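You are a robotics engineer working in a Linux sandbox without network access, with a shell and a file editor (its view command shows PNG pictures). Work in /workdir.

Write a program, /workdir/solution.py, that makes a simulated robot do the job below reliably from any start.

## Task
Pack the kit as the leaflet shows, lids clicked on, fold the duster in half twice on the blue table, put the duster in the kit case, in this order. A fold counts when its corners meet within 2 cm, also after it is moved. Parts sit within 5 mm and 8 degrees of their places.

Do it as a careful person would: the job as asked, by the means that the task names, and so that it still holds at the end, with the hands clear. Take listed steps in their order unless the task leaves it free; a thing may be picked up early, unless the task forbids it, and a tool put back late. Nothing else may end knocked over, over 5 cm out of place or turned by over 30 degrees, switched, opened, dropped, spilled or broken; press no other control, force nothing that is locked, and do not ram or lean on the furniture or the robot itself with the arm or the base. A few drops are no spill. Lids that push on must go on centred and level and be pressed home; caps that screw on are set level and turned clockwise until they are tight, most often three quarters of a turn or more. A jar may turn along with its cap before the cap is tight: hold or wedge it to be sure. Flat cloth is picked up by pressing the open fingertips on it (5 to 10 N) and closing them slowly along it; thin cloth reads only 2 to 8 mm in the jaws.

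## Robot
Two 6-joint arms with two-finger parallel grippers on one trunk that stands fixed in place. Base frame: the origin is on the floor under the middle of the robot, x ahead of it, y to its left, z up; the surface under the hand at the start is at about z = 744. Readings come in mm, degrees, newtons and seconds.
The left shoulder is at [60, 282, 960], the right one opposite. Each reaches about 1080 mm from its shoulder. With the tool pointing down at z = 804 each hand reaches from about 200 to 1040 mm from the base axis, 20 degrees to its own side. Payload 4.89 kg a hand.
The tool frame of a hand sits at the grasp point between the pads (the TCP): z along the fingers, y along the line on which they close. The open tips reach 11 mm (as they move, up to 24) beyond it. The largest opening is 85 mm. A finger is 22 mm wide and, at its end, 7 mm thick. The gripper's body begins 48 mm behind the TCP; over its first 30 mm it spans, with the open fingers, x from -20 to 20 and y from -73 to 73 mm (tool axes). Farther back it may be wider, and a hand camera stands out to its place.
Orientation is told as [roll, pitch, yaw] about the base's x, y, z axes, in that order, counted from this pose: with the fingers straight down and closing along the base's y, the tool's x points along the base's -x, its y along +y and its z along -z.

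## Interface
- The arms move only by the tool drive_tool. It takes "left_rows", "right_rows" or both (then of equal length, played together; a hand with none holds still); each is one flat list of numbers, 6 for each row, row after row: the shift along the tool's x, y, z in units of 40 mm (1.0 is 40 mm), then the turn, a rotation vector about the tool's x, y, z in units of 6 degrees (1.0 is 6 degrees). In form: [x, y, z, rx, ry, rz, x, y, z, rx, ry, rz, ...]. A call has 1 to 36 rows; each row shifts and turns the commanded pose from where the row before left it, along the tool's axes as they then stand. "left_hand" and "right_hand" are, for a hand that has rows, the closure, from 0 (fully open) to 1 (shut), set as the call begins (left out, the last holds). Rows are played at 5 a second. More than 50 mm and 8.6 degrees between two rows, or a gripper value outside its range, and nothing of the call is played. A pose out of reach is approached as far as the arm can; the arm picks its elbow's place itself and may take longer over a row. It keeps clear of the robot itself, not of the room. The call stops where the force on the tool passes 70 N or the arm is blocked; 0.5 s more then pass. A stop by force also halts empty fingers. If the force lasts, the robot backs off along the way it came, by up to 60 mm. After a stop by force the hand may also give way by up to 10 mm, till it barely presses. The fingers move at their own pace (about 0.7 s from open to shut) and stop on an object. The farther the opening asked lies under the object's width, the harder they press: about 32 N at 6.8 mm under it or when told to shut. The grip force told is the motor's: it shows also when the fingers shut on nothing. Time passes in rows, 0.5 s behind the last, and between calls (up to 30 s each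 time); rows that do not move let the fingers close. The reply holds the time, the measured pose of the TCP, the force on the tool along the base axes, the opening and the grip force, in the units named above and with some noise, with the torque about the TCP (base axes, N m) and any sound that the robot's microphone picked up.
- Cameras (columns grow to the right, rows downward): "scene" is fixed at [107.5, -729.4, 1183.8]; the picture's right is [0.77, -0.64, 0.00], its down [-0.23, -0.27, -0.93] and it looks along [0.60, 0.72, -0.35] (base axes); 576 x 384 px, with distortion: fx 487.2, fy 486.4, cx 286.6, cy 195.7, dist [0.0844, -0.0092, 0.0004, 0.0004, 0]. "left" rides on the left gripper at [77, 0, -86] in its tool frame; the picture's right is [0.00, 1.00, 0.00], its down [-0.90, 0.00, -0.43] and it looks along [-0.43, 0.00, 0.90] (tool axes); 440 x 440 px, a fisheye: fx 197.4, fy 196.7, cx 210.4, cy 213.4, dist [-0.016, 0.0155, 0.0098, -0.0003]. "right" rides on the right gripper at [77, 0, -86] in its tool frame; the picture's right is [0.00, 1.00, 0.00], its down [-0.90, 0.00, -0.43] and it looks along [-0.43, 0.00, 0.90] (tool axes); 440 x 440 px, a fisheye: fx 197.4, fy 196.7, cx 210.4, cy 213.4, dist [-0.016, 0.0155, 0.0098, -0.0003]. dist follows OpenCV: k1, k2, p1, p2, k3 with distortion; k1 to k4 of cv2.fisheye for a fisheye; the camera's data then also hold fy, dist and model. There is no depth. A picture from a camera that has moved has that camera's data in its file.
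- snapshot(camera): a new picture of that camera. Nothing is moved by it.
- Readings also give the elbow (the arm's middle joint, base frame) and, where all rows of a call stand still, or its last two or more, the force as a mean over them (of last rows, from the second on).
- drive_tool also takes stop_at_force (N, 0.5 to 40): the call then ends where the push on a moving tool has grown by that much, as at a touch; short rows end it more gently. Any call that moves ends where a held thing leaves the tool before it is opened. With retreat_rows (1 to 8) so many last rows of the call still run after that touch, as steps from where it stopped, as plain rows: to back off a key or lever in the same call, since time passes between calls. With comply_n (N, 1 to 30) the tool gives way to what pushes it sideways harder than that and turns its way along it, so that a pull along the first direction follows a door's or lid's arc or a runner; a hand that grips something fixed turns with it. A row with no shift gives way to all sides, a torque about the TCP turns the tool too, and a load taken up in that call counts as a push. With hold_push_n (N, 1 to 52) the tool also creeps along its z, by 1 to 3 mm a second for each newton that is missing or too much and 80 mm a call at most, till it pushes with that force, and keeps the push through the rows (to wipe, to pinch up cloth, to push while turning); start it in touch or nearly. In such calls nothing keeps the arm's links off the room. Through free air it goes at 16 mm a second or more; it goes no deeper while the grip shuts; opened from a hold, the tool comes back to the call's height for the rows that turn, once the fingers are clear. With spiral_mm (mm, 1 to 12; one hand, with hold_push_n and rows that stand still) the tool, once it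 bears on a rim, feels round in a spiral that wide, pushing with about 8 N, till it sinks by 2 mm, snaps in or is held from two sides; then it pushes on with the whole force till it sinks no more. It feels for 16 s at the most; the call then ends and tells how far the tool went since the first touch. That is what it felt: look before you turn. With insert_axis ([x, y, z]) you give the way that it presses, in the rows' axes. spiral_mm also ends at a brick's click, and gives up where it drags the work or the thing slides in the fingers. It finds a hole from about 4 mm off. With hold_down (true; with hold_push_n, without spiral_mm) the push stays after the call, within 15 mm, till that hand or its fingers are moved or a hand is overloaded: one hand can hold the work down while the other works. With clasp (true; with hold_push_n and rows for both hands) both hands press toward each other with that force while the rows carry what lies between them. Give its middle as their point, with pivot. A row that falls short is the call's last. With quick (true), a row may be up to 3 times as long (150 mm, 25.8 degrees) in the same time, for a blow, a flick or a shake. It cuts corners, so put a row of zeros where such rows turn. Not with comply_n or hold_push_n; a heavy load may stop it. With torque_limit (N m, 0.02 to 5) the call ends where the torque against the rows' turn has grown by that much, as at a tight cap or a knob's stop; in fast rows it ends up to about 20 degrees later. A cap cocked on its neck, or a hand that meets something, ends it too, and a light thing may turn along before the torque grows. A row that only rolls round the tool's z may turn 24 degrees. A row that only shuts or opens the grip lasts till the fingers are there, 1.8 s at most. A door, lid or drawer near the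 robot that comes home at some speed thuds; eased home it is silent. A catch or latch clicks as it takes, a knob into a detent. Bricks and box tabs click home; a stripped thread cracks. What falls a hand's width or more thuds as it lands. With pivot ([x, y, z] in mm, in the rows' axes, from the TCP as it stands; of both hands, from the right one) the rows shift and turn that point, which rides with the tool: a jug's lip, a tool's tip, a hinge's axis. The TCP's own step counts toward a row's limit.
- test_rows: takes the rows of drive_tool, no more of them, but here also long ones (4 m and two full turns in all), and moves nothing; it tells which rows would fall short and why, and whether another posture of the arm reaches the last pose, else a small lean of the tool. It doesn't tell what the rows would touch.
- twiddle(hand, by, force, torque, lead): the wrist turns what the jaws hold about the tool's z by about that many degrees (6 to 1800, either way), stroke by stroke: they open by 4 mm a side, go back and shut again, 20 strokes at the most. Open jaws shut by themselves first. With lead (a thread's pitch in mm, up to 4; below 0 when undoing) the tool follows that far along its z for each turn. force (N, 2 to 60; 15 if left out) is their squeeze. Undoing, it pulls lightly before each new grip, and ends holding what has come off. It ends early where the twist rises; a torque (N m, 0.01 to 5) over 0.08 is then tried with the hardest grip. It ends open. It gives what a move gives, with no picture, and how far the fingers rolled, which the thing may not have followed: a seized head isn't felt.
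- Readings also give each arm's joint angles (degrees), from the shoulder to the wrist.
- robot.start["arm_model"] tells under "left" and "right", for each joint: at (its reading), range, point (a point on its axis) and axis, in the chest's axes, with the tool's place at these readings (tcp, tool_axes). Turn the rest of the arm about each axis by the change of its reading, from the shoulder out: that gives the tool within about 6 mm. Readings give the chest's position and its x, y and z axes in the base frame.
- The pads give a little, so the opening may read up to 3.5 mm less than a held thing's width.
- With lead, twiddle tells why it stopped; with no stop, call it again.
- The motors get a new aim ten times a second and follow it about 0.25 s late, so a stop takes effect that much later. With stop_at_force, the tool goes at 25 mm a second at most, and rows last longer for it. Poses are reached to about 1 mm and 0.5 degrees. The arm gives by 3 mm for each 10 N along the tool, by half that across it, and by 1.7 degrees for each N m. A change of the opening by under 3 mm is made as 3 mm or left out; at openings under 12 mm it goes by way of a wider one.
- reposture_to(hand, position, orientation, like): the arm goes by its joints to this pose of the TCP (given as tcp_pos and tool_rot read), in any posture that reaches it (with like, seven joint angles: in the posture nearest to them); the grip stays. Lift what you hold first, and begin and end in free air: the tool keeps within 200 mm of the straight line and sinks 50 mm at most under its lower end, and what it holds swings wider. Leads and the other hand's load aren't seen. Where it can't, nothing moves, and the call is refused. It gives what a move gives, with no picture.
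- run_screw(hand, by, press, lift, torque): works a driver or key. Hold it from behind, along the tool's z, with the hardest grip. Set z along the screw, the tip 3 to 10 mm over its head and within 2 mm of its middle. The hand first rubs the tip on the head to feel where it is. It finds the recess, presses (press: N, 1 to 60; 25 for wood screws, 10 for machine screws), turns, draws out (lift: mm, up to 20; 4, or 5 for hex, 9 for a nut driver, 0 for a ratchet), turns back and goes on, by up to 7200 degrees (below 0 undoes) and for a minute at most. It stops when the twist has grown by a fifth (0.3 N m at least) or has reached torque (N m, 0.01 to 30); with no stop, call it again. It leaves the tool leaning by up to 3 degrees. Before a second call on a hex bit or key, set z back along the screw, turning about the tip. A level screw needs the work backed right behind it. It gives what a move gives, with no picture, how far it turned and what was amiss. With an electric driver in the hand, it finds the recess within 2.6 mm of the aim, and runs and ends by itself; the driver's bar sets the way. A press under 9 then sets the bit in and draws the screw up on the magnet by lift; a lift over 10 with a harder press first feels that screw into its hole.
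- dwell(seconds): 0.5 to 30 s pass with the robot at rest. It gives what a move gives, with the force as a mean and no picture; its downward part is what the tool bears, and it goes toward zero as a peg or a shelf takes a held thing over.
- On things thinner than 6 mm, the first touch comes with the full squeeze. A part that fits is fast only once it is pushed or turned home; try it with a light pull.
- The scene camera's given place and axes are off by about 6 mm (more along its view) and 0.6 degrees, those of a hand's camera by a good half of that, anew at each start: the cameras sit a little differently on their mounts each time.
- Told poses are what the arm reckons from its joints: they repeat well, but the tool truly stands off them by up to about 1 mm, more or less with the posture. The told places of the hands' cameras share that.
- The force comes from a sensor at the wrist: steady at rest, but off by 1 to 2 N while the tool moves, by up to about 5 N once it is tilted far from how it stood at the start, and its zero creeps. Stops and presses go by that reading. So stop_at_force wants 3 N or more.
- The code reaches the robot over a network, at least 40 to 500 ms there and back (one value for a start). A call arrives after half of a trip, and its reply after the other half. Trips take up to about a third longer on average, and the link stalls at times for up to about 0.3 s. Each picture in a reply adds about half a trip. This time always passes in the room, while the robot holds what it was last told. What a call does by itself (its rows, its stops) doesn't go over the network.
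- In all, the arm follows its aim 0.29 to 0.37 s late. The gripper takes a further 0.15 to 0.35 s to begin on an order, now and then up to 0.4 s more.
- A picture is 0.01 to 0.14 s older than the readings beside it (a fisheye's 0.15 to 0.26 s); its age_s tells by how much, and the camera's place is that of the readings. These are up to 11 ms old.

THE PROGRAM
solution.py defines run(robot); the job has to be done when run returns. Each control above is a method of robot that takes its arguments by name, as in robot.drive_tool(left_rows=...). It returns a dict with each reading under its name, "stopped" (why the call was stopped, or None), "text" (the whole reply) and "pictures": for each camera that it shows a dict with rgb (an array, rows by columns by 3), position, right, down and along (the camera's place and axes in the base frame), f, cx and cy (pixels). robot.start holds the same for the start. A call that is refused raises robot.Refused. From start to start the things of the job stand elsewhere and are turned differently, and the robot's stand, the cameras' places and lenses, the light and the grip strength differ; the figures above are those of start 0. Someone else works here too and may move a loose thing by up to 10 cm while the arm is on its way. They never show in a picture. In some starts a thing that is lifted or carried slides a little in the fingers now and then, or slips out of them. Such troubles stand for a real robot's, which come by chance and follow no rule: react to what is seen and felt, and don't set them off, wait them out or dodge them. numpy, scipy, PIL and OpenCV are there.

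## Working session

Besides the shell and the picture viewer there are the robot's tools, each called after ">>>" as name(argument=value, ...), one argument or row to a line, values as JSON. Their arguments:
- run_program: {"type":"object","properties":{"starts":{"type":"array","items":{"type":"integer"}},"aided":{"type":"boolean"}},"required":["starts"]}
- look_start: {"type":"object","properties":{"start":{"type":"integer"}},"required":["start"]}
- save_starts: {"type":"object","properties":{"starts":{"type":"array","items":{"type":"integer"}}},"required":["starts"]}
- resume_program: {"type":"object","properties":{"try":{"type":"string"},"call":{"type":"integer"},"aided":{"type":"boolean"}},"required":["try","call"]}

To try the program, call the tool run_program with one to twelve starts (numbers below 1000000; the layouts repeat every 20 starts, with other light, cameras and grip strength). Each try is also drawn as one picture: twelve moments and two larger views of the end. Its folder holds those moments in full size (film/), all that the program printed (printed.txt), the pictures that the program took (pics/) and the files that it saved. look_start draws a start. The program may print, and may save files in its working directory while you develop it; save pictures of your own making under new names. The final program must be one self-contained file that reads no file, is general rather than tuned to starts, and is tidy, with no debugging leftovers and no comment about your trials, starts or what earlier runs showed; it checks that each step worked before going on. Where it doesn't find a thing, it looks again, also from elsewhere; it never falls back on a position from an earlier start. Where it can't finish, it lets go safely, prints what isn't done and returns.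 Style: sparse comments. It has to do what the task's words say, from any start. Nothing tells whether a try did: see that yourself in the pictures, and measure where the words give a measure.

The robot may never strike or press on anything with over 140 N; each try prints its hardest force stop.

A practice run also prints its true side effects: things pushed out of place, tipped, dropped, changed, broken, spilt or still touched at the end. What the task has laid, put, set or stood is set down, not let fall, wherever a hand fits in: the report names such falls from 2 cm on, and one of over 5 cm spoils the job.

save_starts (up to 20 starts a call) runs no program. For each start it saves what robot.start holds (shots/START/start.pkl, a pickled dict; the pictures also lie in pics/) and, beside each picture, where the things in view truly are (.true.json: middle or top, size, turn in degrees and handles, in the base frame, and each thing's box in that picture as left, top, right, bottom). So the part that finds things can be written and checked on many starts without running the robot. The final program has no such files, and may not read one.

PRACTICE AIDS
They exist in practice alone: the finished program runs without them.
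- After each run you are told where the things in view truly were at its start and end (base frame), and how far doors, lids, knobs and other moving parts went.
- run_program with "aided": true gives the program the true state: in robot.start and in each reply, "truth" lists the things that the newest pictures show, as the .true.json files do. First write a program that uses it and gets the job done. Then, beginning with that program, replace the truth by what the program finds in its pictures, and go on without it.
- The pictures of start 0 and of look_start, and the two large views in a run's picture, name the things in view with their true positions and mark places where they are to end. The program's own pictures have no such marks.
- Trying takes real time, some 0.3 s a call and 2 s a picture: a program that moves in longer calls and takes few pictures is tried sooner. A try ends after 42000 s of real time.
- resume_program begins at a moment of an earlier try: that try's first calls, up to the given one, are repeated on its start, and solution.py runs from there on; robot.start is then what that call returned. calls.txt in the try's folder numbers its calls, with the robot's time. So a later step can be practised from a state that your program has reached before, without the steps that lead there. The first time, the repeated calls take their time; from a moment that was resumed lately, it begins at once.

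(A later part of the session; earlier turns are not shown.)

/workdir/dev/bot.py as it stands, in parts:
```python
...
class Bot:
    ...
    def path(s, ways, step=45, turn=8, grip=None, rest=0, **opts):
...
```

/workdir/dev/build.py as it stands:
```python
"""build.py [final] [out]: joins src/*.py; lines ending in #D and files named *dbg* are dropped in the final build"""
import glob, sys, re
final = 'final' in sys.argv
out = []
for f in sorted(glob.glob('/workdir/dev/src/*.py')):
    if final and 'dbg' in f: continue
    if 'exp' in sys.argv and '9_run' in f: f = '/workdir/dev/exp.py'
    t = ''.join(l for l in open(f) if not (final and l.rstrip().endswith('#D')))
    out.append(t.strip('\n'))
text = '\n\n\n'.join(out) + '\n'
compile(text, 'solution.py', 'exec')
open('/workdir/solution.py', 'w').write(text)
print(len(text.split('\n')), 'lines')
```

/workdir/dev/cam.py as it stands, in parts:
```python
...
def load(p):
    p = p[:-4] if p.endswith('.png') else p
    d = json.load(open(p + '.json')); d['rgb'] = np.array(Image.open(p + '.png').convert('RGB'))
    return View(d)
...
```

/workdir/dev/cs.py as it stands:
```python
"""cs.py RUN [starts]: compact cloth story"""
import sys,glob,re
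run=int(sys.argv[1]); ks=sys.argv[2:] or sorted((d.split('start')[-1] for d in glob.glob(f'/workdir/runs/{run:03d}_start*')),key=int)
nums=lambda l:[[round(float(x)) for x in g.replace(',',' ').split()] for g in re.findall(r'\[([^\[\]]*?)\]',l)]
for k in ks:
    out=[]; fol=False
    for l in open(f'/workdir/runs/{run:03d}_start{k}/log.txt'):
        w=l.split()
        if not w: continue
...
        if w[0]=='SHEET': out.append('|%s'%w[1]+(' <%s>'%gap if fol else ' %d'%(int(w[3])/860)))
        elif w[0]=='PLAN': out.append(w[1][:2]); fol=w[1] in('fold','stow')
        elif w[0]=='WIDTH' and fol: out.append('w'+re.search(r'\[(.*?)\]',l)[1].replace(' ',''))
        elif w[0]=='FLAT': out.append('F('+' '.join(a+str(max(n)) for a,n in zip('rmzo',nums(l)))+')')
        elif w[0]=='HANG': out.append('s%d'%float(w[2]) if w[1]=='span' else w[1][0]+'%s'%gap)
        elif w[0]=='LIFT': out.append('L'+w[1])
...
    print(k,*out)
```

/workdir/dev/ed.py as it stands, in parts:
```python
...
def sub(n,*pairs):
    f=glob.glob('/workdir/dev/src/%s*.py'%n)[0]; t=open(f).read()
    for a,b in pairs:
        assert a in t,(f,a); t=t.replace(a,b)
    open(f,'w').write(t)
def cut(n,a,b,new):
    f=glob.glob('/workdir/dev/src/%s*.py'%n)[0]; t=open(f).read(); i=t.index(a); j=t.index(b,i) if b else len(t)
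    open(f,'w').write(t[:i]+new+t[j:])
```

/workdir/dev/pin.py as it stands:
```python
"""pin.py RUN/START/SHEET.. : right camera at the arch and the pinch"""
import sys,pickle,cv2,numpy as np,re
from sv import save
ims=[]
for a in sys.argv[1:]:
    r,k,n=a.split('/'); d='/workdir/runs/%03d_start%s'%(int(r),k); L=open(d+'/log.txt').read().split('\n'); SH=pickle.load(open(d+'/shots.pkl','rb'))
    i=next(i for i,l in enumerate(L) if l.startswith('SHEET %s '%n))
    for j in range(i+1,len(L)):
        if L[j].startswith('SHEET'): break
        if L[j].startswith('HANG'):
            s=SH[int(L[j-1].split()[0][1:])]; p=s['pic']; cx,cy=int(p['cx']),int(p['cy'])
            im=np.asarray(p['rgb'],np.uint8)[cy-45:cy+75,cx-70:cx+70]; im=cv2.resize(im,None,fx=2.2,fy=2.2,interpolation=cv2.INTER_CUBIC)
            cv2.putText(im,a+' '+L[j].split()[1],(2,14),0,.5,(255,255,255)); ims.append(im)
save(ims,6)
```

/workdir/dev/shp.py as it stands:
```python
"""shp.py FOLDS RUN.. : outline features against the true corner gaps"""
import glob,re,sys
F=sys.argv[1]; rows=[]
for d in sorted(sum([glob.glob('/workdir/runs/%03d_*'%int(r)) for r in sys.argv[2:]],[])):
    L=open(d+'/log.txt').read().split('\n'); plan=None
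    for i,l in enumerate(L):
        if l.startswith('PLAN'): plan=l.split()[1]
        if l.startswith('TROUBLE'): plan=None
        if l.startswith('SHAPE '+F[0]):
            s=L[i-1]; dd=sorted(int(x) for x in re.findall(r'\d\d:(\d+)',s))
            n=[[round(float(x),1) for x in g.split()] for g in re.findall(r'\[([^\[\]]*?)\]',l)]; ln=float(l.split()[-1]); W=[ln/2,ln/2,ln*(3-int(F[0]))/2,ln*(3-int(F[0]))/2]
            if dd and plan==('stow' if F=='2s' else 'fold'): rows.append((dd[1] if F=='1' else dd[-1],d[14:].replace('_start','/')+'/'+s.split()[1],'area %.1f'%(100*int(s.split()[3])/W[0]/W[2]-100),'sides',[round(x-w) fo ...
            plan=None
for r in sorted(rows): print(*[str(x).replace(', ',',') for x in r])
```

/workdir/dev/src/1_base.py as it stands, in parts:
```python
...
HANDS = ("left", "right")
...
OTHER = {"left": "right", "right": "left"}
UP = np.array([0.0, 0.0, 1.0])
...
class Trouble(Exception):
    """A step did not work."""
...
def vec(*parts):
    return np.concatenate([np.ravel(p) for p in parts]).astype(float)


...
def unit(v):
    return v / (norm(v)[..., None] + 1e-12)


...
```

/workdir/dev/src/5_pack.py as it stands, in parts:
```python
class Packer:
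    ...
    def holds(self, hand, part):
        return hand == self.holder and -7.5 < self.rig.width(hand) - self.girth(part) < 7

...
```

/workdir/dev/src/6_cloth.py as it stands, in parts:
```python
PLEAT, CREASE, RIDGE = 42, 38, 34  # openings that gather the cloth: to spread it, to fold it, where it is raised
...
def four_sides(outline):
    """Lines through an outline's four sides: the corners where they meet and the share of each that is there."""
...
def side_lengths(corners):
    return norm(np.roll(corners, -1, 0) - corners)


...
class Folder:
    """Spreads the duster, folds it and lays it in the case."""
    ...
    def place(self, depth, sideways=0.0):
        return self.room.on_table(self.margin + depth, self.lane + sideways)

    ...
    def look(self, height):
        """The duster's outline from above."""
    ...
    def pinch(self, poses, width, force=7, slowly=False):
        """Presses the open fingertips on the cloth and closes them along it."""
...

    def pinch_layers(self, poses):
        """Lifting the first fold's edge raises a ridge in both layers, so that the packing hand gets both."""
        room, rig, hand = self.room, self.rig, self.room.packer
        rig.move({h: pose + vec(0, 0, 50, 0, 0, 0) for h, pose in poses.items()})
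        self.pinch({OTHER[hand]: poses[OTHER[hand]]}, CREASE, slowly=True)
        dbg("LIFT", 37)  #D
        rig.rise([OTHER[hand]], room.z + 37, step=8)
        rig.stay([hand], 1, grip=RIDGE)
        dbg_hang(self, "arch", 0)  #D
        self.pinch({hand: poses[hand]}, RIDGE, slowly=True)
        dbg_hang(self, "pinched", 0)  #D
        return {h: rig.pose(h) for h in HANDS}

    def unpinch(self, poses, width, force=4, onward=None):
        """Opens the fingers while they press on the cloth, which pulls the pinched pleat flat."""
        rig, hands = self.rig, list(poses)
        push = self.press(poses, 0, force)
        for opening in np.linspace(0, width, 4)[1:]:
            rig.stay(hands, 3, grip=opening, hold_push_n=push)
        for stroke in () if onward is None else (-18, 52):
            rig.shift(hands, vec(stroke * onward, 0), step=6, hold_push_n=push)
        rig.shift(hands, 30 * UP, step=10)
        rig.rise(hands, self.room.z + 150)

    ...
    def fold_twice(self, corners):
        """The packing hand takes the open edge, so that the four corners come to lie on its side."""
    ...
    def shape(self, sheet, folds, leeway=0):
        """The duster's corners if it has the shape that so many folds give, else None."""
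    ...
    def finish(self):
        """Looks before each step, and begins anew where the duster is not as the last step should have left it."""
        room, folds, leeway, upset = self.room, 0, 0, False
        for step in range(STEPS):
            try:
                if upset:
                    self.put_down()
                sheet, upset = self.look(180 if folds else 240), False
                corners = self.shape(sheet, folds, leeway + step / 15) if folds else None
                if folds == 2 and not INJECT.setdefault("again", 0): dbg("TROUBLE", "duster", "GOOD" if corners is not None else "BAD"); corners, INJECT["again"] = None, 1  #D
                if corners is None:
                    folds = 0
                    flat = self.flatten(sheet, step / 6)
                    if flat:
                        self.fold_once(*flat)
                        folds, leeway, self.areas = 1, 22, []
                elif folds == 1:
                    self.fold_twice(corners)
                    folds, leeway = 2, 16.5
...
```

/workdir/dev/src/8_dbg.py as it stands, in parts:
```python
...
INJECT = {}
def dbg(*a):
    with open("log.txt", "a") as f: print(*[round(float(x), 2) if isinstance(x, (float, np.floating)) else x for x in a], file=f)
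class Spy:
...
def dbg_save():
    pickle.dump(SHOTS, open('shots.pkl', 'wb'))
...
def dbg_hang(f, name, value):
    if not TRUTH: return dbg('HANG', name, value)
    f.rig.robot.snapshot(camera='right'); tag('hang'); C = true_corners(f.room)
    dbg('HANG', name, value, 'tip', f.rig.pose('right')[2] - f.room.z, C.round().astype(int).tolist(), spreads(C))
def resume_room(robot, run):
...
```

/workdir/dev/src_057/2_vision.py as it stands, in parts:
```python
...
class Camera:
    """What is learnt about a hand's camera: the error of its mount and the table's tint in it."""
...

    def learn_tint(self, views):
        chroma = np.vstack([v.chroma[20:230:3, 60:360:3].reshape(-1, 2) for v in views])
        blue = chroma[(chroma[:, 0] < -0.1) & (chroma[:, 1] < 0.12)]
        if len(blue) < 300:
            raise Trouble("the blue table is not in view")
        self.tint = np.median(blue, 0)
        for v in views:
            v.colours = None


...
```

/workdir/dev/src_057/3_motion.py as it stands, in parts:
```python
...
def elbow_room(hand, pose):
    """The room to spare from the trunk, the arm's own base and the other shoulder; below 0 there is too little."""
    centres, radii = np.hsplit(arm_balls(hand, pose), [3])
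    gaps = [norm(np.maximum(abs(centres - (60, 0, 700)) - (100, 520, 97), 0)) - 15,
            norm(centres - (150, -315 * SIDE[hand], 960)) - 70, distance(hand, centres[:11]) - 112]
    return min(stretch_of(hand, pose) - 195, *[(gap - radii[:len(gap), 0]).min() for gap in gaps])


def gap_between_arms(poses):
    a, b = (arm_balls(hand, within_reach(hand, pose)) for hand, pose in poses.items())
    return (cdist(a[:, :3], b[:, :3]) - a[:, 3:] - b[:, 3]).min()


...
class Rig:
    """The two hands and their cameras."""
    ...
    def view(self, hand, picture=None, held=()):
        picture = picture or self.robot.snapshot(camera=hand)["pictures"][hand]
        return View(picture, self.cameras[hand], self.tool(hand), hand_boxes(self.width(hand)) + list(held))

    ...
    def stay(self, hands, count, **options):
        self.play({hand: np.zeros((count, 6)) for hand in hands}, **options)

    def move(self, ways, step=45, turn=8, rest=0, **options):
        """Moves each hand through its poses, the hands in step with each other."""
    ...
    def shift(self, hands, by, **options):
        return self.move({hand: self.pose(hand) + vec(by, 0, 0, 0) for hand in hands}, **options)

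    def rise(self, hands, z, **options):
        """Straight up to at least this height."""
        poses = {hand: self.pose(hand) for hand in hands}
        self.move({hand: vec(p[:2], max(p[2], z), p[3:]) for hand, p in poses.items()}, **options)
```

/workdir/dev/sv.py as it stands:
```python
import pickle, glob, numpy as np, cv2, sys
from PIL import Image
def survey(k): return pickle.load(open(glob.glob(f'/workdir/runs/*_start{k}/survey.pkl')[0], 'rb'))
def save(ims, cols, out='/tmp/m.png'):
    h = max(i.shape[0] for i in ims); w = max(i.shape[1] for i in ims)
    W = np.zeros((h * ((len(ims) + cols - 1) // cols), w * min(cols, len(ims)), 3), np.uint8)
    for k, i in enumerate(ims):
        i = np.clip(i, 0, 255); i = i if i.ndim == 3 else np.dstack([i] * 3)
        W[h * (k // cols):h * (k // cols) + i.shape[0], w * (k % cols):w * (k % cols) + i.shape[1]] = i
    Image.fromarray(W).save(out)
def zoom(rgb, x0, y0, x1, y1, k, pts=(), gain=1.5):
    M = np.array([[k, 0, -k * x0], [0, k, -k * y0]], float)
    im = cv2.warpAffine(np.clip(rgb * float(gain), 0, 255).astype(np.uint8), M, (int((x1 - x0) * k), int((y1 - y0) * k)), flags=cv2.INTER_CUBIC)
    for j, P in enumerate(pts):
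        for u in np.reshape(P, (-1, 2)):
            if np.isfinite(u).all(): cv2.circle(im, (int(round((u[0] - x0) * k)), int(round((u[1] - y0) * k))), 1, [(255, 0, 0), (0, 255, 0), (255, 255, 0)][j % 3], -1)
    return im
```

View /tmp/m.png

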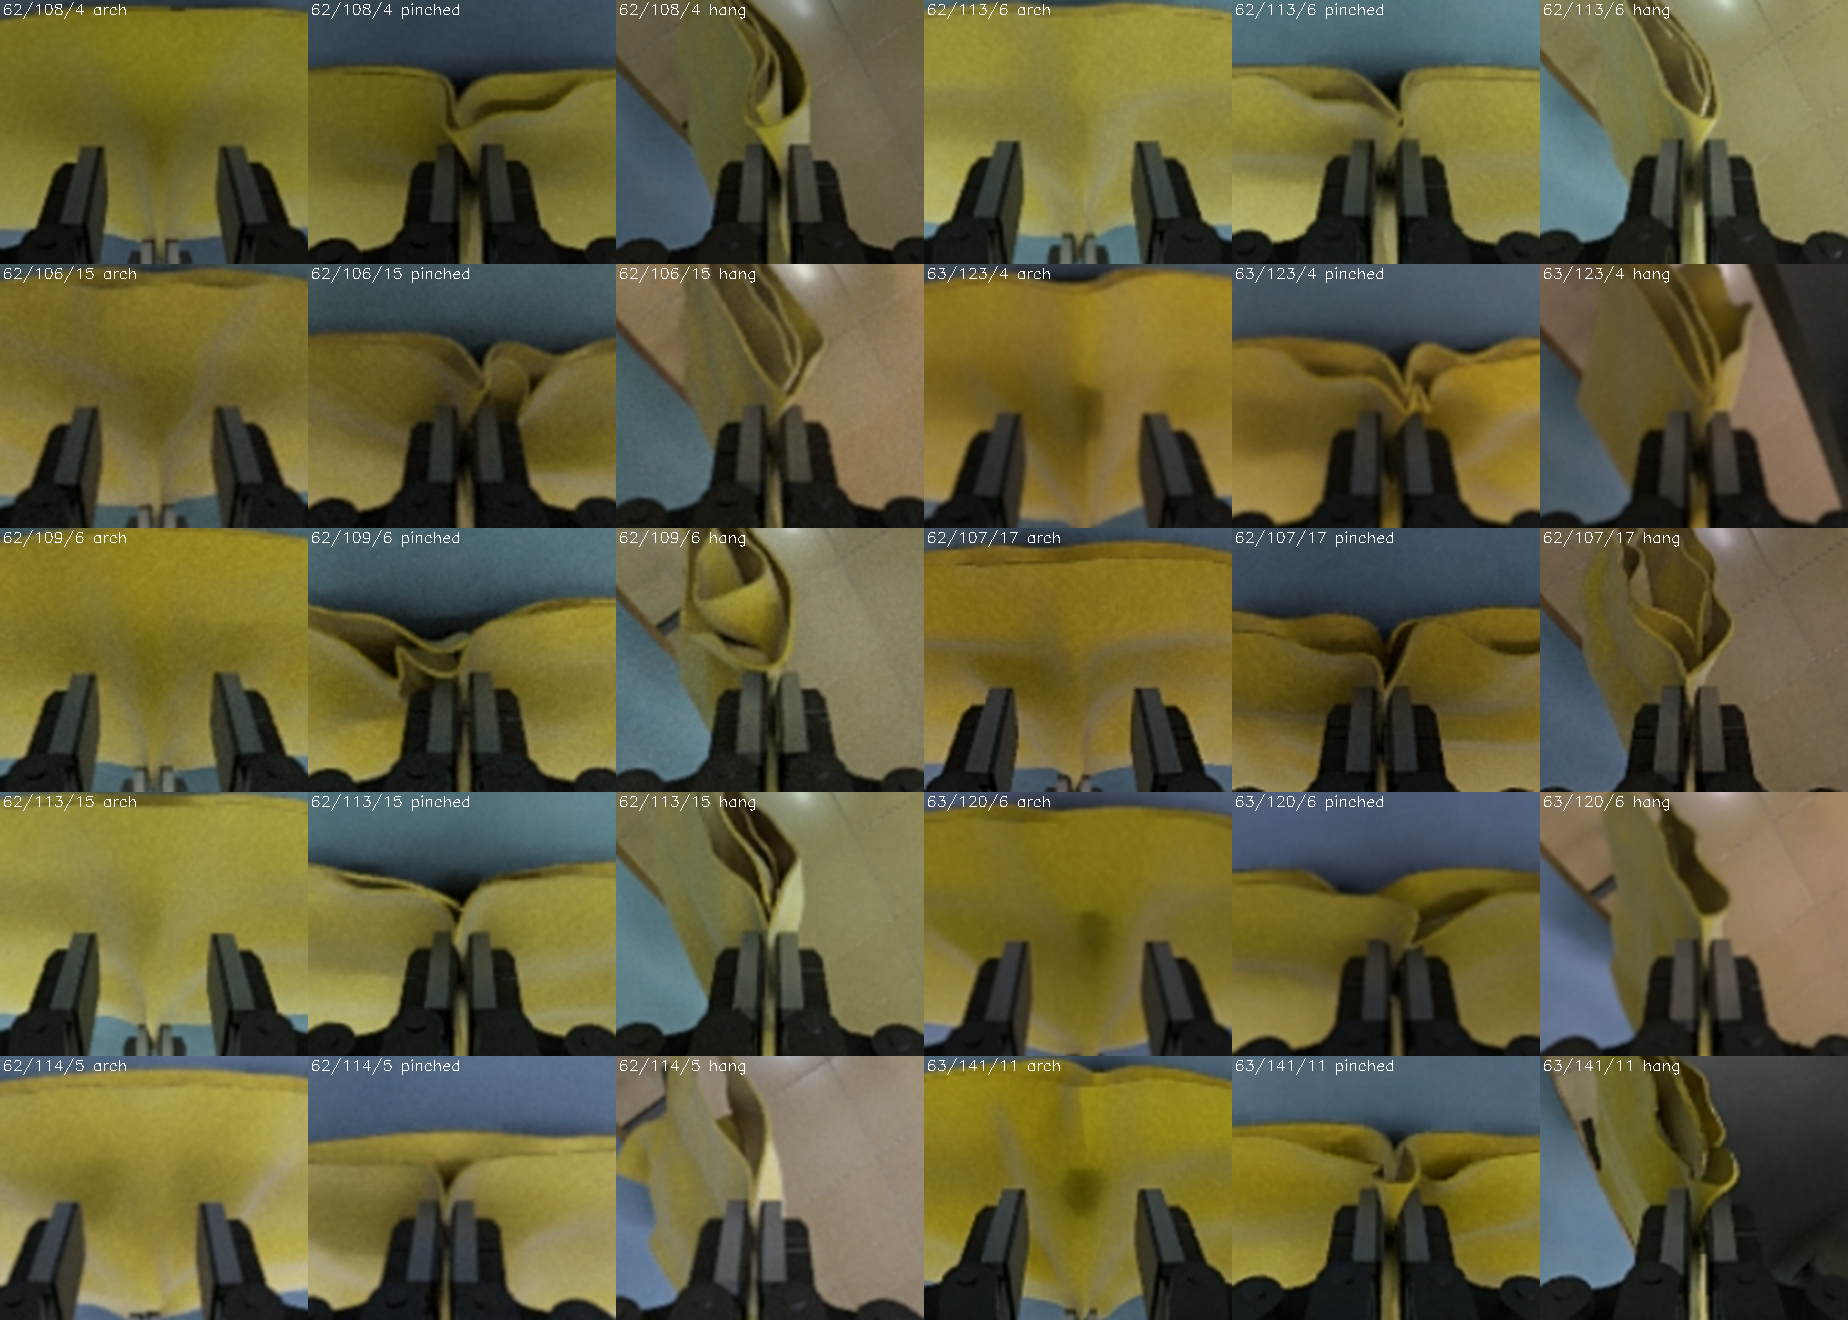

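```bash
cd /workdir; grep -n "def pinch" -A26 dev/src_057/6_cloth.py | sed -n 1,60p; python3 dev/cs.py 57 | grep -oE "^[0-9]+|<[0-9]+> fo [^|]*\|[0-9]+ <?[0-9]+>?" | tr '\n' ';' | cut -c1-3000
```

```text
257:    def pinch(self, poses, width, force=7, thickness=0, slowly=False):
258-        """Presses the open fingertips on the cloth and closes them along it; slowly, they take two layers alike."""
259-        rig, hands = self.rig, list(poses)
260-        push = self.press(poses, width, force)
261-        for opening in range(width - 5, 12, -6) if slowly else ():
262-            rig.stay(hands, 2, grip=opening, hold_push_n=push)
263-        rig.stay(hands, 5, grip=0, hold_push_n=push)
264-        rig.shift(hands, UP * 14, step=7)
265-        dbg("WIDTH", [rig.width(hand) for hand in hands])  #D
266-        if not all(self.holds(hand) for hand in hands) or thickness and rig.width(self.room.packer) < thickness:
267-            self.unpinch(poses, width + 6, force)
268-            raise Trouble("the fingers missed the duster, or a layer of it")
269-        return {hand: rig.pose(hand) for hand in hands}
270-
271-    def unpinch(self, poses, width, force=4, onward=None):
272-        """Opens the fingers while they press on the cloth, which pulls the pinched pleat flat."""
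273-        rig, hands = self.rig, list(poses)
274-        push = self.press(poses, 0, force)
275-        for opening in np.linspace(0, width, 4)[1:]:
276-            rig.stay(hands, 3, grip=opening, hold_push_n=push)
277-        for stroke in () if onward is None else (-18, 52):
278-            rig.shift(hands, vec(stroke * onward, 0), step=6, hold_push_n=push)
279-        rig.shift(hands, 30 * UP, step=10)
280-        rig.rise(hands, self.room.z + 150)
281-
282-    def release(self, hands, width=30):
283-        rig = self.rig
86;<6> fo w3.1,4.5 h20 |6 <7>;87;<8> fo w3.2,2.0 !!the fingers missed the duster,!! |6 <11>;<7> fo w3.5,2.0 !!the fingers missed the duster,!! |21 <15>;88;<3> fo w2.9,2.6 !!the fingers missed the duster,!! |10 <10>;<10> fo w3.2,3.2 !!the fingers missed the duster,!! |12 <5>;<3> fo w4.5,2.6 !!the fingers missed the duster,!! |20 <15>;89;<5> fo w3.1,3.6 h17 |8 <13>;90;<2> fo w4.0,2.3 !!the fingers missed the duster,!! |8 <2>;<17> fo w4.0,2.9 !!the fingers missed the duster,!! |10 <20>;91;<5> fo w3.6,1.9 !!the fingers missed the duster,!! |5 <10>;<23> fo w3.1,4.0 h31 |7 <15>;92;<6> fo w3.5,4.0 h19 |5 <12>;94;<10> fo w2.3,2.3 !!the fingers missed the duster,!! |5 <11>;<15> fo w3.6,5.2 h55 |7 <63>;<7> fo w2.9,2.1 !!the fingers missed the duster,!! |18 <11>;<20> fo w3.1,8.1 h40 |20 <30>;96;<6> fo w3.2,2.0 !!the fingers missed the duster,!! |6 <27>;<46> fo w3.2,2.4 !!the fingers missed the duster,!! |8 <41>;<5> fo w1.6,2.0 !!the fingers missed the duster,!! |15 <6>;102;<4> fo w3.9,2.5 !!the fingers missed the duster,!! |6 <9>;103;<3> fo w4.1,4.4 h14 |7 <17>;121;<13> fo w3.3,5.6 h18 |6 <11>;
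```

```bash
cd /workdir; awk '/^SHEET 6 /,/^SHEET 7 /' runs/062_start109/log.txt | cut -c1-200 | sed -n 1,60p
```

```text
SHEET 6 True 43502 [[89, 11, 1], [89, 307, 1], [90, 311, 3], [91, 21, 3]] 10:296 20:300 21:4 30:10 31:286 32:290 0.51
SHAPE 1 [146.26 294.65 146.68 300.1 ] [1.02 1.01 1.   1.01] [3.86 0.31 2.27 4.91] [149.89 302.77] 293.25
PLAN fold [751.33  -1.57 731.08  -5.94 -17.58   1.83] [656.     8.35 731.08  -5.94  17.58  -1.83] 32.64
    735.2 left_hand=0.55 right_han=0.55 l [760.4, -2.0, 902.9] [0.4, 18.0, -5.8] F[0.7, 0.2, 0.0] w38.4 r [648.6, 9.2, 904.7] [-0.3, -17.8, -5.9] F[1.3, -0.1, 0.5] w37.6
    736.6 l [758.7, -2.9, 804.3] [0.0, 17.8, -5.9] F[1.1, 0.4, 0.2] w38.4 r [649.1, 9.2, 803.8] [0.3, -17.8, -6.1] F[1.3, 0.6, 0.3] w37.6
    738.2 l [759.1, -2.7, 771.8] [-0.1, 17.7, -5.9] F[0.2, 0.0, 0.8] w38.4
    740.6 stop_at_f=3.00 l [759.1, -2.8, 758.3] [0.0, 17.7, -5.9] F[0.6, 0.1, 2.3] w38.4 stopped in row 9 (left hand): the force on the tool changed by as much as was asked; the commanded pose now li
    742.2 hold_push=7.34 l [758.4, -2.4, 757.9] [-0.1, 17.3, -5.9] F[2.2, -1.0, 7.3] w38.4
    743.8 hold_push=7.34 l [758.8, -2.6, 757.9] [0.0, 17.4, -5.9] F[-0.6, -0.1, 7.7] w38.4
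    745.4 hold_push=7.34 left_hand=0.61 l [758.6, -2.3, 758.4] [0.0, 17.2, -5.9] F[0.3, -1.5, 8.0] w32.8
    747.0 hold_push=7.34 left_hand=0.68 l [759.1, -2.5, 759.0] [-0.1, 17.2, -5.9] F[0.5, 0.6, 7.3] w26.8
    748.6 hold_push=7.34 left_hand=0.75 l [758.9, -2.2, 759.3] [0.0, 17.1, -5.9] F[0.0, 0.5, 7.4] w20.0
    750.2 hold_push=7.34 left_hand=0.82 l [758.8, -2.7, 759.5] [-0.1, 17.0, -5.9] F[0.9, 0.6, 7.5] w14.0
    756.9 hold_push=7.34 left_hand=1.00 l [759.2, -2.2, 759.5] [-0.5, 17.2, -6.0] F[1.1, -0.2, 7.3] w5.6
    758.3 l [758.4, -2.5, 770.7] [-0.5, 17.2, -6.0] F[0.4, -0.3, -0.2] w5.6
LIFT 24
    759.4 l [758.5, -2.7, 778.7] [-0.2, 17.4, -5.9] F[0.3, -0.3, 0.1] w5.6
    761.1 right_han=0.60 r [648.8, 9.1, 803.8] [0.3, -17.8, -6.1] F[1.4, 0.7, 0.6] w33.6
  #51 right
HANG arch 0 tip 49.3 [[107, 12, 1], [106, 305, 1], [109, 309, 3], [108, 24, 4]] 10:292 20:296 21:5 30:11 31:281 32:285
    762.9 r [648.7, 8.8, 772.8] [0.3, -17.8, -6.1] F[1.1, 0.5, 0.2] w33.6
    765.3 stop_at_f=3.00 r [649.0, 9.0, 758.1] [0.3, -17.8, -6.1] F[1.2, 0.0, 1.2] w33.6 stopped in row 9 (right hand): the force on the tool changed by as much as was asked; the commanded pose now l
    766.9 hold_push=7.22 r [649.9, 9.2, 757.9] [0.4, -17.9, -6.1] F[-1.4, 0.2, 6.1] w34.0
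    768.5 hold_push=7.22 r [649.8, 9.4, 757.8] [0.4, -17.9, -6.1] F[-0.9, -1.8, 8.2] w34.0
    770.1 hold_push=7.22 right_han=0.66 r [649.9, 9.4, 758.1] [-0.1, -17.6, -6.0] F[-1.0, -1.2, 8.5] w28.4
    771.7 hold_push=7.22 right_han=0.73 r [650.1, 9.5, 758.4] [-0.1, -17.8, -6.0] F[1.5, -0.2, 8.4] w22.0
    773.3 hold_push=7.22 right_han=0.80 r [650.2, 9.0, 758.6] [-0.1, -18.0, -6.0] F[1.6, -1.0, 8.8] w16.4
    776.3 hold_push=7.22 right_han=1.00 r [650.2, 9.4, 759.0] [0.1, -18.0, -6.1] F[2.2, -0.4, 8.5] w2.8
    777.8 r [649.4, 8.8, 768.5] [0.1, -18.0, -6.1] F[1.9, 0.1, 0.2] w2.4
  #52 right
HANG pinched 0 tip 14.03 [[99, 26, 1], [98, 293, 1], [100, 296, 2], [94, 49, 2]] 10:267 20:270 21:3 30:24 31:243 32:246
WIDTH [5.6, 2.4]
    780.4 l [758.3, -2.3, 922.9] [-0.1, 17.4, -5.9] F[-0.1, 0.3, 0.1] w5.6 r [650.4, 9.1, 923.3] [-0.2, -17.7, -6.0] F[1.6, 0.6, 0.1] w2.4
    785.4 l [537.7, 164.7, 920.7] [19.6, 25.7, 63.8] F[0.9, -1.3, 0.9] w5.2 r [477.5, 73.0, 923.6] [18.1, -8.1, 52.6] F[0.3, -0.9, 0.2] w2.4
  #53 right
HANG hang 128.62 tip 169.37 [[-88, 196, 22], [-85, 203, 24], [-103, 194, 42], [-89, 189, 57]] 10:7 20:25 21:27 30:35 31:35 32:21
    792.8 l [743.8, 31.1, 763.6] [30.8, 30.2, 69.8] F[-0.4, -1.2, 0.6] w5.2 r [685.4, -61.5, 766.7] [30.6, 0.2, 51.2] F[-0.5, -1.0, 0.5] w2.4
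    794.7 left_hand=0.76 right_han=0.76 l [743.9, 31.1, 763.7] [30.7, 30.2, 69.8] F[0.2, -0.8, 0.6] w20.4 r [685.4, -61.5, 766.7] [30.6, 0.2, 51.2] F[-1.2, -2.0, 0.1] w20.4
    796.1 l [760.8, 38.0, 785.3] [27.3, 29.9, 69.2] F[0.5, 0.0, 0.7] w20.4 r [696.8, -70.1, 791.0] [30.5, 0.2, 51.1] F[-1.2, -2.0, -0.2] w20.4
    797.5 l [758.8, 39.3, 900.7] [22.7, 29.7, 67.8] F[0.6, -0.2, 1.0] w20.4 r [696.7, -70.3, 902.0] [30.5, 0.2, 51.1] F[-1.3, -2.2, 0.1] w20.4
    801.1 right_han=0.00 r [830.3, -608.2, 976.5] [0.1, -0.2, -23.5] F[0.5, 0.1, 0.4] w85.2
  #54 right
track [-0.51  0.65 -0.39] 0.96
    805.1 left_hand=0.00 right_han=0.00 l [582.4, 441.5, 977.6] [0.2, -0.1, 0.0] F[0.4, 0.0, 0.3] w85.2 r [709.8, 1.8, 934.7] [-0.3, 0.0, -14.3] F[0.4, -1.4, 0.4] w85.2
  #55 right
SHEET 7 True 23789 [[5, 138, 3], [8, 149, 3], [17, 129, 7], [29, 117, 10]] 10:11 20:15 21:22 30:32 31:39 32:17 0.28
```

```bash
cd /workdir/dev; cp -r src src_063; cat exp.py; cat ex2.sh; cat ed.py; cat dry.py; cat callat.py; cat cs.py
```

```text
def run(robot):
    robot = Spy(robot)
    try:
        room = resume_room(robot, 46); f = Folder(room); f.middle = f.place(190); f.finish()
    except Trouble as t:
        dbg('TROUBLE', t)
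    finally:
        dbg_save()
for d in $(ls -d /workdir/runs/* | tail -${1:-1}); do grep -E "^(SHEET [1-9]|TRY|FLAT|HANG|WIDTH|TROUBLE)|out of reach|stopped" $d/log.txt | grep -v "as was" | sed 's/\[array.*//; s/  */ /g; s/, /,/g' | cut -c1-${2:-200}; done
import glob
def sub(n,*pairs):
    f=glob.glob('/workdir/dev/src/%s*.py'%n)[0]; t=open(f).read()
    for a,b in pairs:
        assert a in t,(f,a); t=t.replace(a,b)
    open(f,'w').write(t)
def cut(n,a,b,new):
    f=glob.glob('/workdir/dev/src/%s*.py'%n)[0]; t=open(f).read(); i=t.index(a); j=t.index(b,i) if b else len(t)
    open(f,'w').write(t[:i]+new+t[j:])
"""dry.py RUN K SHEET.. : runs solution.run on a kinematic stand-in that replays the given 'sheet' pictures (catches exceptions only)"""
import sys, os; sys.path[:0]=['/workdir']
import solution as S; from solution import *
run_,k=int(sys.argv[1]),int(sys.argv[2]); SH=pickle.load(open('/workdir/runs/%03d_start%d/shots.pkl'%(run_,k),'rb'))
sheets=[s for s in SH if s['tag']=='sheet']; seq=[sheets[int(a)] for a in sys.argv[3:]]
d='/tmp/dry_start%d'%k; os.makedirs(d,exist_ok=True); os.chdir(d); open('log.txt','w')
class Fake:
    Refused=RuntimeError
    def __init__(s): s.start=s.r=dict(seq[0]['now'],text='',stopped=None); s.cur=seq[0]
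    def dwell(s,**k): return s.r
    def snapshot(s,camera):
        if sys._getframe(3).f_code.co_name=='look' and seq: s.cur=seq.pop(0)
        return dict(pictures={camera:s.cur['pic']},truth=list(s.cur['T'].values()))
    def drive_tool(s,**k):
        r=s.r=dict(s.r,stopped=None,text=''); touch='stop_at_force' in k
        for h in HANDS:
            if h+'_rows' not in k: continue
            rows=np.reshape(k[h+'_rows'],(-1,6)); assert len(rows)<=36 and norm(rows[:,:3]).max()<1.25*(1+2*k.get('quick',0)) and norm(rows[:,3:]).max()<1.433*(1+2*k.get('quick',0)),rows
            p=vec(r[h+'_tcp_pos']); F=np.diag([-1.,1,-1]); R=Rotation.from_euler('xyz',r[h+'_tool_rot'],degrees=True).as_matrix()@F
            for q in rows[:6 if touch else None]: p=p+R@q[:3]*40; R=R@spin(q[3:]*6)
            r[h+'_tcp_pos']=p.round(1).tolist(); r[h+'_tool_rot']=Rotation.from_matrix(R@F).as_euler('xyz',degrees=True).round(1).tolist()
            if h+'_hand' in k: r[h+'_gripper_width']=max(85*(1-k[h+"_hand"]),5.5)
            r[h+'_force']=r[h+'_mean force']=[0,0,k.get('hold_push_n',0)]
        r['time']+=len(rows)/5+.8
        if touch: r.update(stopped='touch',text='as was asked')
        return r
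S.run(Fake()); os.system('grep -c . log.txt; grep TROUBLE log.txt | head -5; grep -E "^    [0-9]" log.txt | tail -1 | cut -c1-20')
"""callat.py RUN K pattern: number of the call before each matching log line"""
import sys,re
d='/workdir/runs/%03d_start%s/'%(int(sys.argv[1]),sys.argv[2]); n=0
for l in open(d+'log.txt'):
    if re.match(r'    \d|  #',l): n+=1
    elif re.search(sys.argv[3],l): print(n,l[:70].strip())
"""cs.py RUN [starts]: compact cloth story"""
import sys,glob,re
run=int(sys.argv[1]); ks=sys.argv[2:] or sorted((d.split('start')[-1] for d in glob.glob(f'/workdir/runs/{run:03d}_start*')),key=int)
nums=lambda l:[[round(float(x)) for x in g.replace(',',' ').split()] for g in re.findall(r'\[([^\[\]]*?)\]',l)]
for k in ks:
    out=[]; fol=False
    for l in open(f'/workdir/runs/{run:03d}_start{k}/log.txt'):
        w=l.split()
        if not w: continue
        d=sorted(int(x) for x in re.findall(r'\d\d:(\d+)',l)); gap=d and (d[-1] if d[-1]<190 else d[1])
        if w[0]=='SHEET': out.append('|%s'%w[1]+(' <%s>'%gap if fol else ' %d'%(int(w[3])/860)))
        elif w[0]=='PLAN': out.append(w[1][:2]); fol=w[1] in('fold','stow')
        elif w[0]=='WIDTH' and fol: out.append('w'+re.search(r'\[(.*?)\]',l)[1].replace(' ',''))
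        elif w[0]=='FLAT': out.append('F('+' '.join(a+str(max(n)) for a,n in zip('rmzo',nums(l)))+')')
        elif w[0]=='HANG': out.append('s%d'%float(w[2]) if w[1]=='span' else w[1][0]+'%s'%gap)
        elif w[0]=='LIFT': out.append('L'+w[1])
        elif w[0]=='TROUBLE': out.append('!!'+' '.join(w[2:])[:30]+'!!')
    print(k,*out)
```

```bash
cd /workdir/dev; python3 - <<'E'
from ed import *
cut('2','    def learn_tint','        for v in views:\n            v.colours = None','''    def learn_tint(self, views):
        """The table is what looks bluer than the grey of the gripper's body."""
        chroma = np.vstack([v.chroma[20:230:3, 60:360:3].reshape(-1, 2) for v in views])
        warm, green = (chroma - np.median([v.chroma[360:400, 160:270] for v in views], (0, 1, 2))).T
        blue = chroma[(warm < -0.17) & (green < 0.1)]
        if len(blue) < 300:
            raise Trouble("the blue table is not in view")
        self.tint = np.median(blue, 0)
''')
cut('6','    def pinch_layers','    def unpinch','''    def pinch_layers(self, poses):
        """A pinch at the first fold raises a ridge in both layers; the packing hand follows it to the open edge."""
        room, rig, hand = self.room, self.rig, self.room.packer
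        rig.move({h: pose + vec(0, 0, 50, 0, 0, 0) for h, pose in poses.items()})
        self.pinch({OTHER[hand]: poses[OTHER[hand]]}, CREASE, slowly=True)
        lift, stages = variant()  #D
        dbg("LIFT", str((lift, stages)).replace(" ", ""))  #D
        rig.rise([OTHER[hand]], room.z + lift, step=8)
        along = unit(poses[OTHER[hand]][:2] - poses[hand][:2])
        for inward, width, force in stages:
            pose = poses[hand] + vec(inward * along, 0, 0, inward * along / 5)
            if self.holds(hand):
                rig.shift([hand], -9 * UP, step=5)
                rig.stay([hand], 1, grip=width)
                rig.move({hand: pose + vec(0, 0, 28, 0, 0, 0)}, step=10)
            else:
                rig.move({hand: pose + vec(0, 0, 45, 0, 0, 0)}, grip=width)
            dbg_hang(self, "arch", 0)  #D
            self.pinch({hand: pose}, width, force, slowly=True)
            dbg_hang(self, "pinched", rig.width(hand))  #D
        return {h: rig.pose(h) for h in HANDS}

''')
sub('6',('''                if folds == 2 and not INJECT.setdefault("again", 0): dbg("TROUBLE", "duster", "GOOD" if corners is not None else "BAD"); corners, INJECT["again"] = None, 1  #D\n''',''))
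open('/workdir/dev/src/8_dbg.py','a').write('''def variant():
    return INJECT['variant']
''')
E
cat > exp.py <<'E'
def run(robot):
    robot = Spy(robot)
    Q = open('/workdir/dev/queue.txt').read().strip().split('\n'); INJECT['variant'] = eval(Q[0])
    if 'dry' not in __import__('os').getcwd(): open('/workdir/dev/queue.txt', 'w').write('\n'.join(Q[1:] + Q[:1]))
    try:
        room = resume_room(robot, 46); f = Folder(room); f.middle = f.place(120); f.length = 293
        c = four_sides(f.look(180).outline)[0]; f.length = side_lengths(c).sum() / 3; f.fold_twice(c); f.shape(f.look(180), 2, 16)
    except Trouble as t:
        dbg('TROUBLE', t)
    finally:
        dbg_save()
E
echo "(14, ((44, 22, 6), (0, 24, 5)))" > queue.txt
cd ..; python3 dev/build.py exp; python3 dev/callat.py 46 72 'SHEET|PLAN' | awk '$1>340 && $1<400'; cat > /tmp/t.py <<'E'
import sys; sys.path.insert(0,'/workdir/dev')
from off import *
import re
for d in sorted(glob.glob('/workdir/runs/06[23]_*')):
    L=[l for l in open(d+'/log.txt') if l[0]!=' ']
    for i,l in enumerate(L):
        if l.startswith('LIFT'):
            P=[vec([float(v) for v in g.split()]) for g in re.findall(r'\[([^\[\]]*?)\]',L[i-1])]
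            al=unit(P[0][:2]-P[1][:2]); r=P[1]+vec(44*al,0,0,44*al/5)
            print(d[-3:],int(gap_between_arms({'left':P[0],'right':P[1]})),int(gap_between_arms({'left':P[0]+vec(0,0,14,0,0,0),'right':r})),int(gap_between_arms({'left':P[0]+vec(0,0,14,0,0,0),'right':r+vec(0,0,45,0,0,0)})),int(elbow_room('right',r)),end=' | '); break
seen=pickle.load(open('/workdir/dev/startpics.pkl','rb')); D=[]
for k,SH in seen.items():
    for s in SH:
        rig=Rig.__new__(Rig); rig.cameras={h:Camera() for h in HANDS}; rig.now=s['now']
        v=rig.view(s['hand'],s['pic']); v.camera.learn_tint([v]); D.append(v.camera.tint-np.median(v.chroma[360:400,160:270],(0,1)))
print(); print(len(D),np.quantile(D,(0,.02,.5,.98,1),axis=0).T)
E
python3 /tmp/t.py
```

```text
1732 lines
341 SHEET 6 True 85826 [[357, 297, 2], [64, 298, 4], [65, 5, 2], [352, 2,
343 PLAN fold [684.59 399.29 732.33 -84.48   0.    -0.  ] [710.09 135.26 7
364 SHEET 7 True 43713 [[36, 296, 2], [38, 294, 5], [44, -1, 4], [37, 0, 2
364 PLAN fold [654.12 260.45 732.33   6.81 -17.44  -2.08] [557.84 248.95 7
386 SHEET 8 True 26780 [[5, 158, 2], [17, 119, 2], [58, 54, 4], [7, 170, 3
386 PLAN draw [575.15 326.5  732.33  18.8    0.     0.  ]
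104 32 10 8 274 | 105 59 38 43 245 | 106 59 39 44 208 | 107 52 39 43 240 | 108 33 11 8 243 | 109 32 10 7 290 | 110 32 10 7 297 | 111 52 37 42 306 | 112 32 10 8 177 | 113 33 11 8 163 | 114 56 39 44 177 | 115 52 40 44 164 | 117 52 40 44 263 | 118 33 11 8 209 | 119 55 38 43 217 | 120 32 10 7 199 | 123 62 38 43 117 | 125 59 38 43 246 | 127 33 11 8 240 | 129 32 10 8 292 | 133 32 10 8 165 | 141 53 38 43 70 | 
176 [[-0.59 -0.56 -0.42 -0.28 -0.24]
 [-0.09 -0.08 -0.03  0.02  0.03]]
```

```bash
cd /workdir; sed -i 's/(warm < -0.17)/(warm < -0.15)/' dev/src/2_vision.py; python3 dev/build.py exp; python3 dev/dry.py 46 72 7 8
```

```text
1732 lines
70
    1089.0 left_hand
```

>>> resume_program(
  try="046_start72",
  call=364,
  aided=true,
)

```text
start 72: the program ran to its end; ended at 1107 s after 46 calls; force stops 0; side effects: none; picture: runs/064_start72/film.png
truly, at the start (base frame, mm): kit case middle [756.0, -90.0, 745.0], turned -144.0 degrees; cleaner bottle middle [614.0, 278.0, 777.0], turned 52.0 degrees; suede brush middle [744.0, 566.0, 749.0], turned 68.0 degrees; brown cream jar middle [639.0, 149.0, 752.0], turned -116.0 degrees; black cream jar middle [541.0, 294.0, 752.0], turned 170.0 degrees; bottle cap middle [500.0, 533.0, 744.0], turned 34.0 degrees; brown jar lid middle [632.0, 441.0, 739.0], turned 56.0 degrees; black jar lid middle [536.0, 385.0, 739.0], turned 42.0 degrees; duster middle [885.0, 431.0, 753.0], its own corners [[797.0, 468.0, 743.0], [870.0, 416.0, 738.0], [848.0, 374.0, 738.0], [907.0, 542.0, 734.0]], 25% lying open; blue table top [866.0, 133.0, 733.0], turned -84.0 degrees; kit case top [730.0, -55.0, 737.0], turned -144.0 degrees
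truly, at the end (base frame, mm): kit case middle [757.0, -88.0, 745.0], turned -144.0 degrees; cleaner bottle middle [891.0, -107.0, 787.0], turned 63.0 degrees; suede brush middle [735.0, -219.0, 758.0], turned 36.0 degrees; brown cream jar middle [842.0, -144.0, 761.0], turned -98.0 degrees; black cream jar middle [787.0, -181.0, 761.0], turned -120.0 degrees; bottle cap middle [891.0, -107.0, 825.0], turned 12.0 degrees; brown jar lid middle [842.0, -144.0, 779.0], turned 110.0 degrees; black jar lid middle [787.0, -181.0, 779.0], turned 99.0 degrees; duster middle [602.0, 259.0, 737.0], its own corners [[510.0, 219.0, 736.0], [512.0, 220.0, 742.0], [519.0, 214.0, 734.0], [511.0, 219.0, 735.0]], 27% lying open; blue table top [866.0, 133.0, 733.0], turned -84.0 degrees; kit case top [732.0, -53.0, 737.0], turned -144.0 degrees
```

```bash
cd /workdir/dev; bash ex2.sh 1 220; grep -E "^(SHEET 0|SHAPE)" ../runs/064_start72/log.txt | cut -c1-200; python3 pin.py 64/72/0
```

```text
HANG arch 0 tip 45.58 [[52,294,2],[53,291,6],[59,2,4],[52,1,2]] 10:5 20:291 21:288 30:292 31:289 32:7
HANG pinched 3.7 tip 16.67 [[51,282,2],[53,278,6],[57,12,4],[51,11,2]] 10:6 20:270 21:266 30:270 31:266 32:6
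HANG arch 0 tip 27.92 [[51,287,2],[53,282,6],[58,6,4],[51,7,2]] 10:7 20:280 21:275 30:279 31:274 32:7
HANG pinched 3.9 tip 16.02 [[43,277,2],[45,273,5],[49,15,4],[43,16,2]] 10:5 20:262 21:258 30:260 31:256 32:6
WIDTH [2.8,3.9]
HANG hang 130.1 tip 170.37 [[-90,177,37],[-94,179,43],[-76,179,42],[-85,177,36]] 10:7 20:14 21:18 30:5 31:12 32:10
SHEET 1 True 22342 [[16,122,4],[18,123,10],[24,116,2],[17,122,3]] 10:6 20:10 21:12 30:1 31:7 32:9 0.27
SHEET 0 True 43735 [[36, 296, 2], [38, 294, 5], [44, -1, 4], [37, 0, 2]] 10:4 20:296 21:294 30:296 31:293 32:7 0.51
SHAPE 2 [152.61 147.74 147.91 150.75] [1.01 1.   1.01 1.01] [4.16 3.8  2.17 3.14] [151.3  152.69] 296.21
```

View /tmp/m.png

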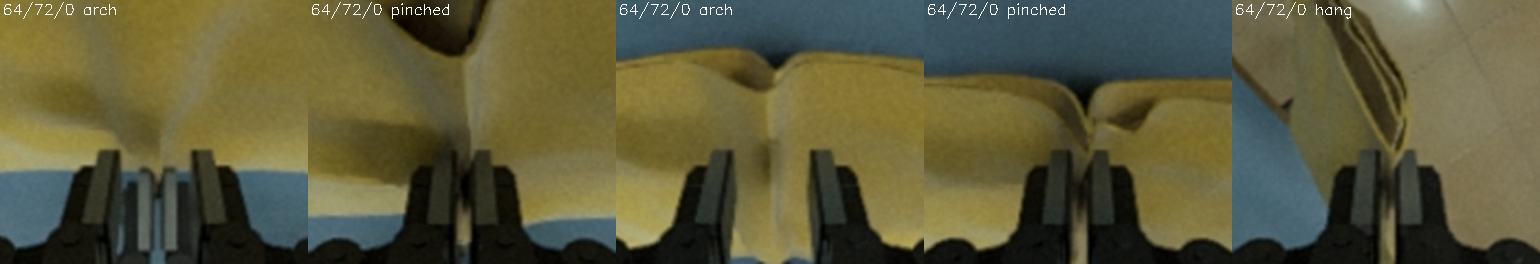

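```bash
cd /workdir; cat > dev/fl.py <<'E'
import glob,re,sys,numpy as np
R=[]
for d in sorted(sum([glob.glob('/workdir/runs/%03d_*'%int(r)) for r in sys.argv[1:]],[])):
    for l in open(d+'/log.txt'):
        if l.startswith('FLAT'):
            n=[[float(x) for x in g.split()] for g in re.findall(r'\[([^\[\]]*?)\]',l)]
            if len(n)==4: R+=list(np.array(n).T)
R=np.array(R); print(len(R))
for s in range(0,24):
    m=(R[:,1]==s) if s else (R[:,1]<=0)
    if m.any(): print('short',s,'n',m.sum(),'off',*(['%d(r%d,z%d)'%(o,r,z) for r,_,z,o in sorted(R[m].tolist(),key=lambda q:-q[3])[:9]]))
E
python3 dev/fl.py 57 62 63; python3 dev/shp.py 1 57 62 63 | tail -22
```

```text
456
short 0 n 6 off 5(r-1,z1) 3(r2,z1) 2(r8,z8) 2(r8,z6) 1(r9,z8) 1(r-2,z3)
short 1 n 26 off 10(r1,z3) 5(r1,z0) 4(r12,z11) 4(r3,z4) 4(r11,z10) 3(r6,z6) 3(r7,z9) 3(r3,z3) 3(r-2,z1)
short 2 n 74 off 11(r15,z11) 5(r4,z5) 5(r0,z3) 4(r-1,z1) 4(r-1,z1) 4(r19,z16) 4(r17,z13) 4(r11,z11) 4(r2,z3)
short 3 n 110 off 11(r3,z2) 9(r12,z11) 7(r22,z19) 5(r22,z18) 5(r17,z14) 5(r-2,z1) 5(r0,z0) 5(r3,z5) 5(r11,z12)
short 4 n 104 off 10(r-2,z1) 6(r13,z14) 6(r-6,z1) 6(r11,z12) 5(r-2,z2) 5(r5,z5) 5(r12,z11) 5(r13,z14) 4(r0,z1)
short 5 n 46 off 8(r27,z22) 7(r2,z5) 6(r6,z7) 6(r2,z4) 5(r-10,z2) 5(r-7,z3) 4(r1,z1) 4(r2,z0) 4(r3,z2)
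short 6 n 26 off 10(r14,z14) 9(r20,z16) 9(r13,z16) 6(r7,z7) 6(r1,z1) 6(r3,z2) 6(r7,z9) 6(r-1,z2) 6(r16,z13)
short 7 n 17 off 13(r17,z14) 8(r1,z2) 7(r1,z3) 6(r0,z1) 6(r10,z10) 6(r-7,z2) 6(r7,z2) 6(r0,z1) 6(r0,z1)
short 8 n 4 off 11(r18,z1) 10(r29,z22) 9(r-3,z2) 4(r4,z2)
short 9 n 7 off 11(r11,z8) 10(r1,z1) 7(r7,z2) 7(r0,z2) 7(r-3,z1) 6(r8,z0) 6(r8,z2)
short 10 n 3 off 16(r13,z15) 12(r7,z9) 8(r-4,z1)
short 11 n 6 off 20(r4,z1) 20(r9,z1) 18(r22,z20) 15(r15,z15) 14(r28,z22) 7(r0,z2)
short 12 n 2 off 17(r12,z12) 10(r8,z2)
short 13 n 3 off 28(r22,z16) 28(r21,z2) 27(r22,z16)
short 14 n 2 off 25(r17,z15) 25(r20,z1)
short 15 n 2 off 28(r24,z16) 25(r23,z16)
short 16 n 1 off 33(r10,z2)
short 17 n 2 off 32(r6,z1) 18(r27,z23)
short 19 n 2 off 42(r21,z3) 36(r13,z2)
short 20 n 4 off 42(r19,z2) 36(r9,z2) 36(r17,z2) 32(r14,z1)
short 21 n 2 off 52(r16,z1) 41(r11,z7)
short 22 n 1 off 40(r9,z1)
short 23 n 1 off 50(r7,z1)
7 062/104/18 area 1.5 sides [-1,1,2,9] miss 8 ex [4,10]
7 062/104/6 area 1.3 sides [0,1,1,7] miss 6 ex [3,10]
7 062/108/13 area 2.0 sides [1,2,2,5] miss 5 ex [5,6]
7 062/110/14 area 1.1 sides [0,0,3,4] miss 5 ex [3,8]
7 063/118/15 area 1.3 sides [-1,0,3,6] miss 6 ex [3,8]
7 063/119/13 area 1.2 sides [-1,0,5,5] miss 3 ex [3,8]
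7 063/120/14 area 1.4 sides [0,0,1,7] miss 6 ex [3,8]
7 063/123/22 area 1.2 sides [0,0,4,4] miss 5 ex [2,6]
8 057/87/5 area 0.5 sides [-1,0,2,3] miss 3 ex [2,6]
8 062/114/5 area 1.5 sides [0,0,3,7] miss 5 ex [2,9]
8 063/141/17 area 1.6 sides [0,1,1,7] miss 4 ex [4,8]
9 063/123/14 area 1.8 sides [-1,1,4,8] miss 6 ex [3,10]
9 063/123/4 area 1.9 sides [0,2,4,5] miss 9 ex [4,9]
10 057/94/4 area 1.2 sides [-1,1,4,4] miss 3 ex [3,7]
10 062/105/5 area 1.4 sides [0,0,2,6] miss 4 ex [3,8]
10 062/109/6 area 1.2 sides [0,0,1,7] miss 5 ex [3,10]
11 062/114/11 area 2.3 sides [0,2,4,7] miss 4 ex [3,10]
12 063/133/12 area -5.9 sides [-14,-14,2,4] miss 5 ex [2,9]
13 057/121/5 area -0.5 sides [-3,0,2,3] miss 4 ex [2,6]
14 063/117/19 area 1.9 sides [0,1,3,6] miss 4 ex [3,9]
15 063/117/6 area 1.7 sides [1,1,0,7] miss 6 ex [5,8]
17 063/129/5 area 1.6 sides [0,0,3,7] miss 4 ex [3,9]
```

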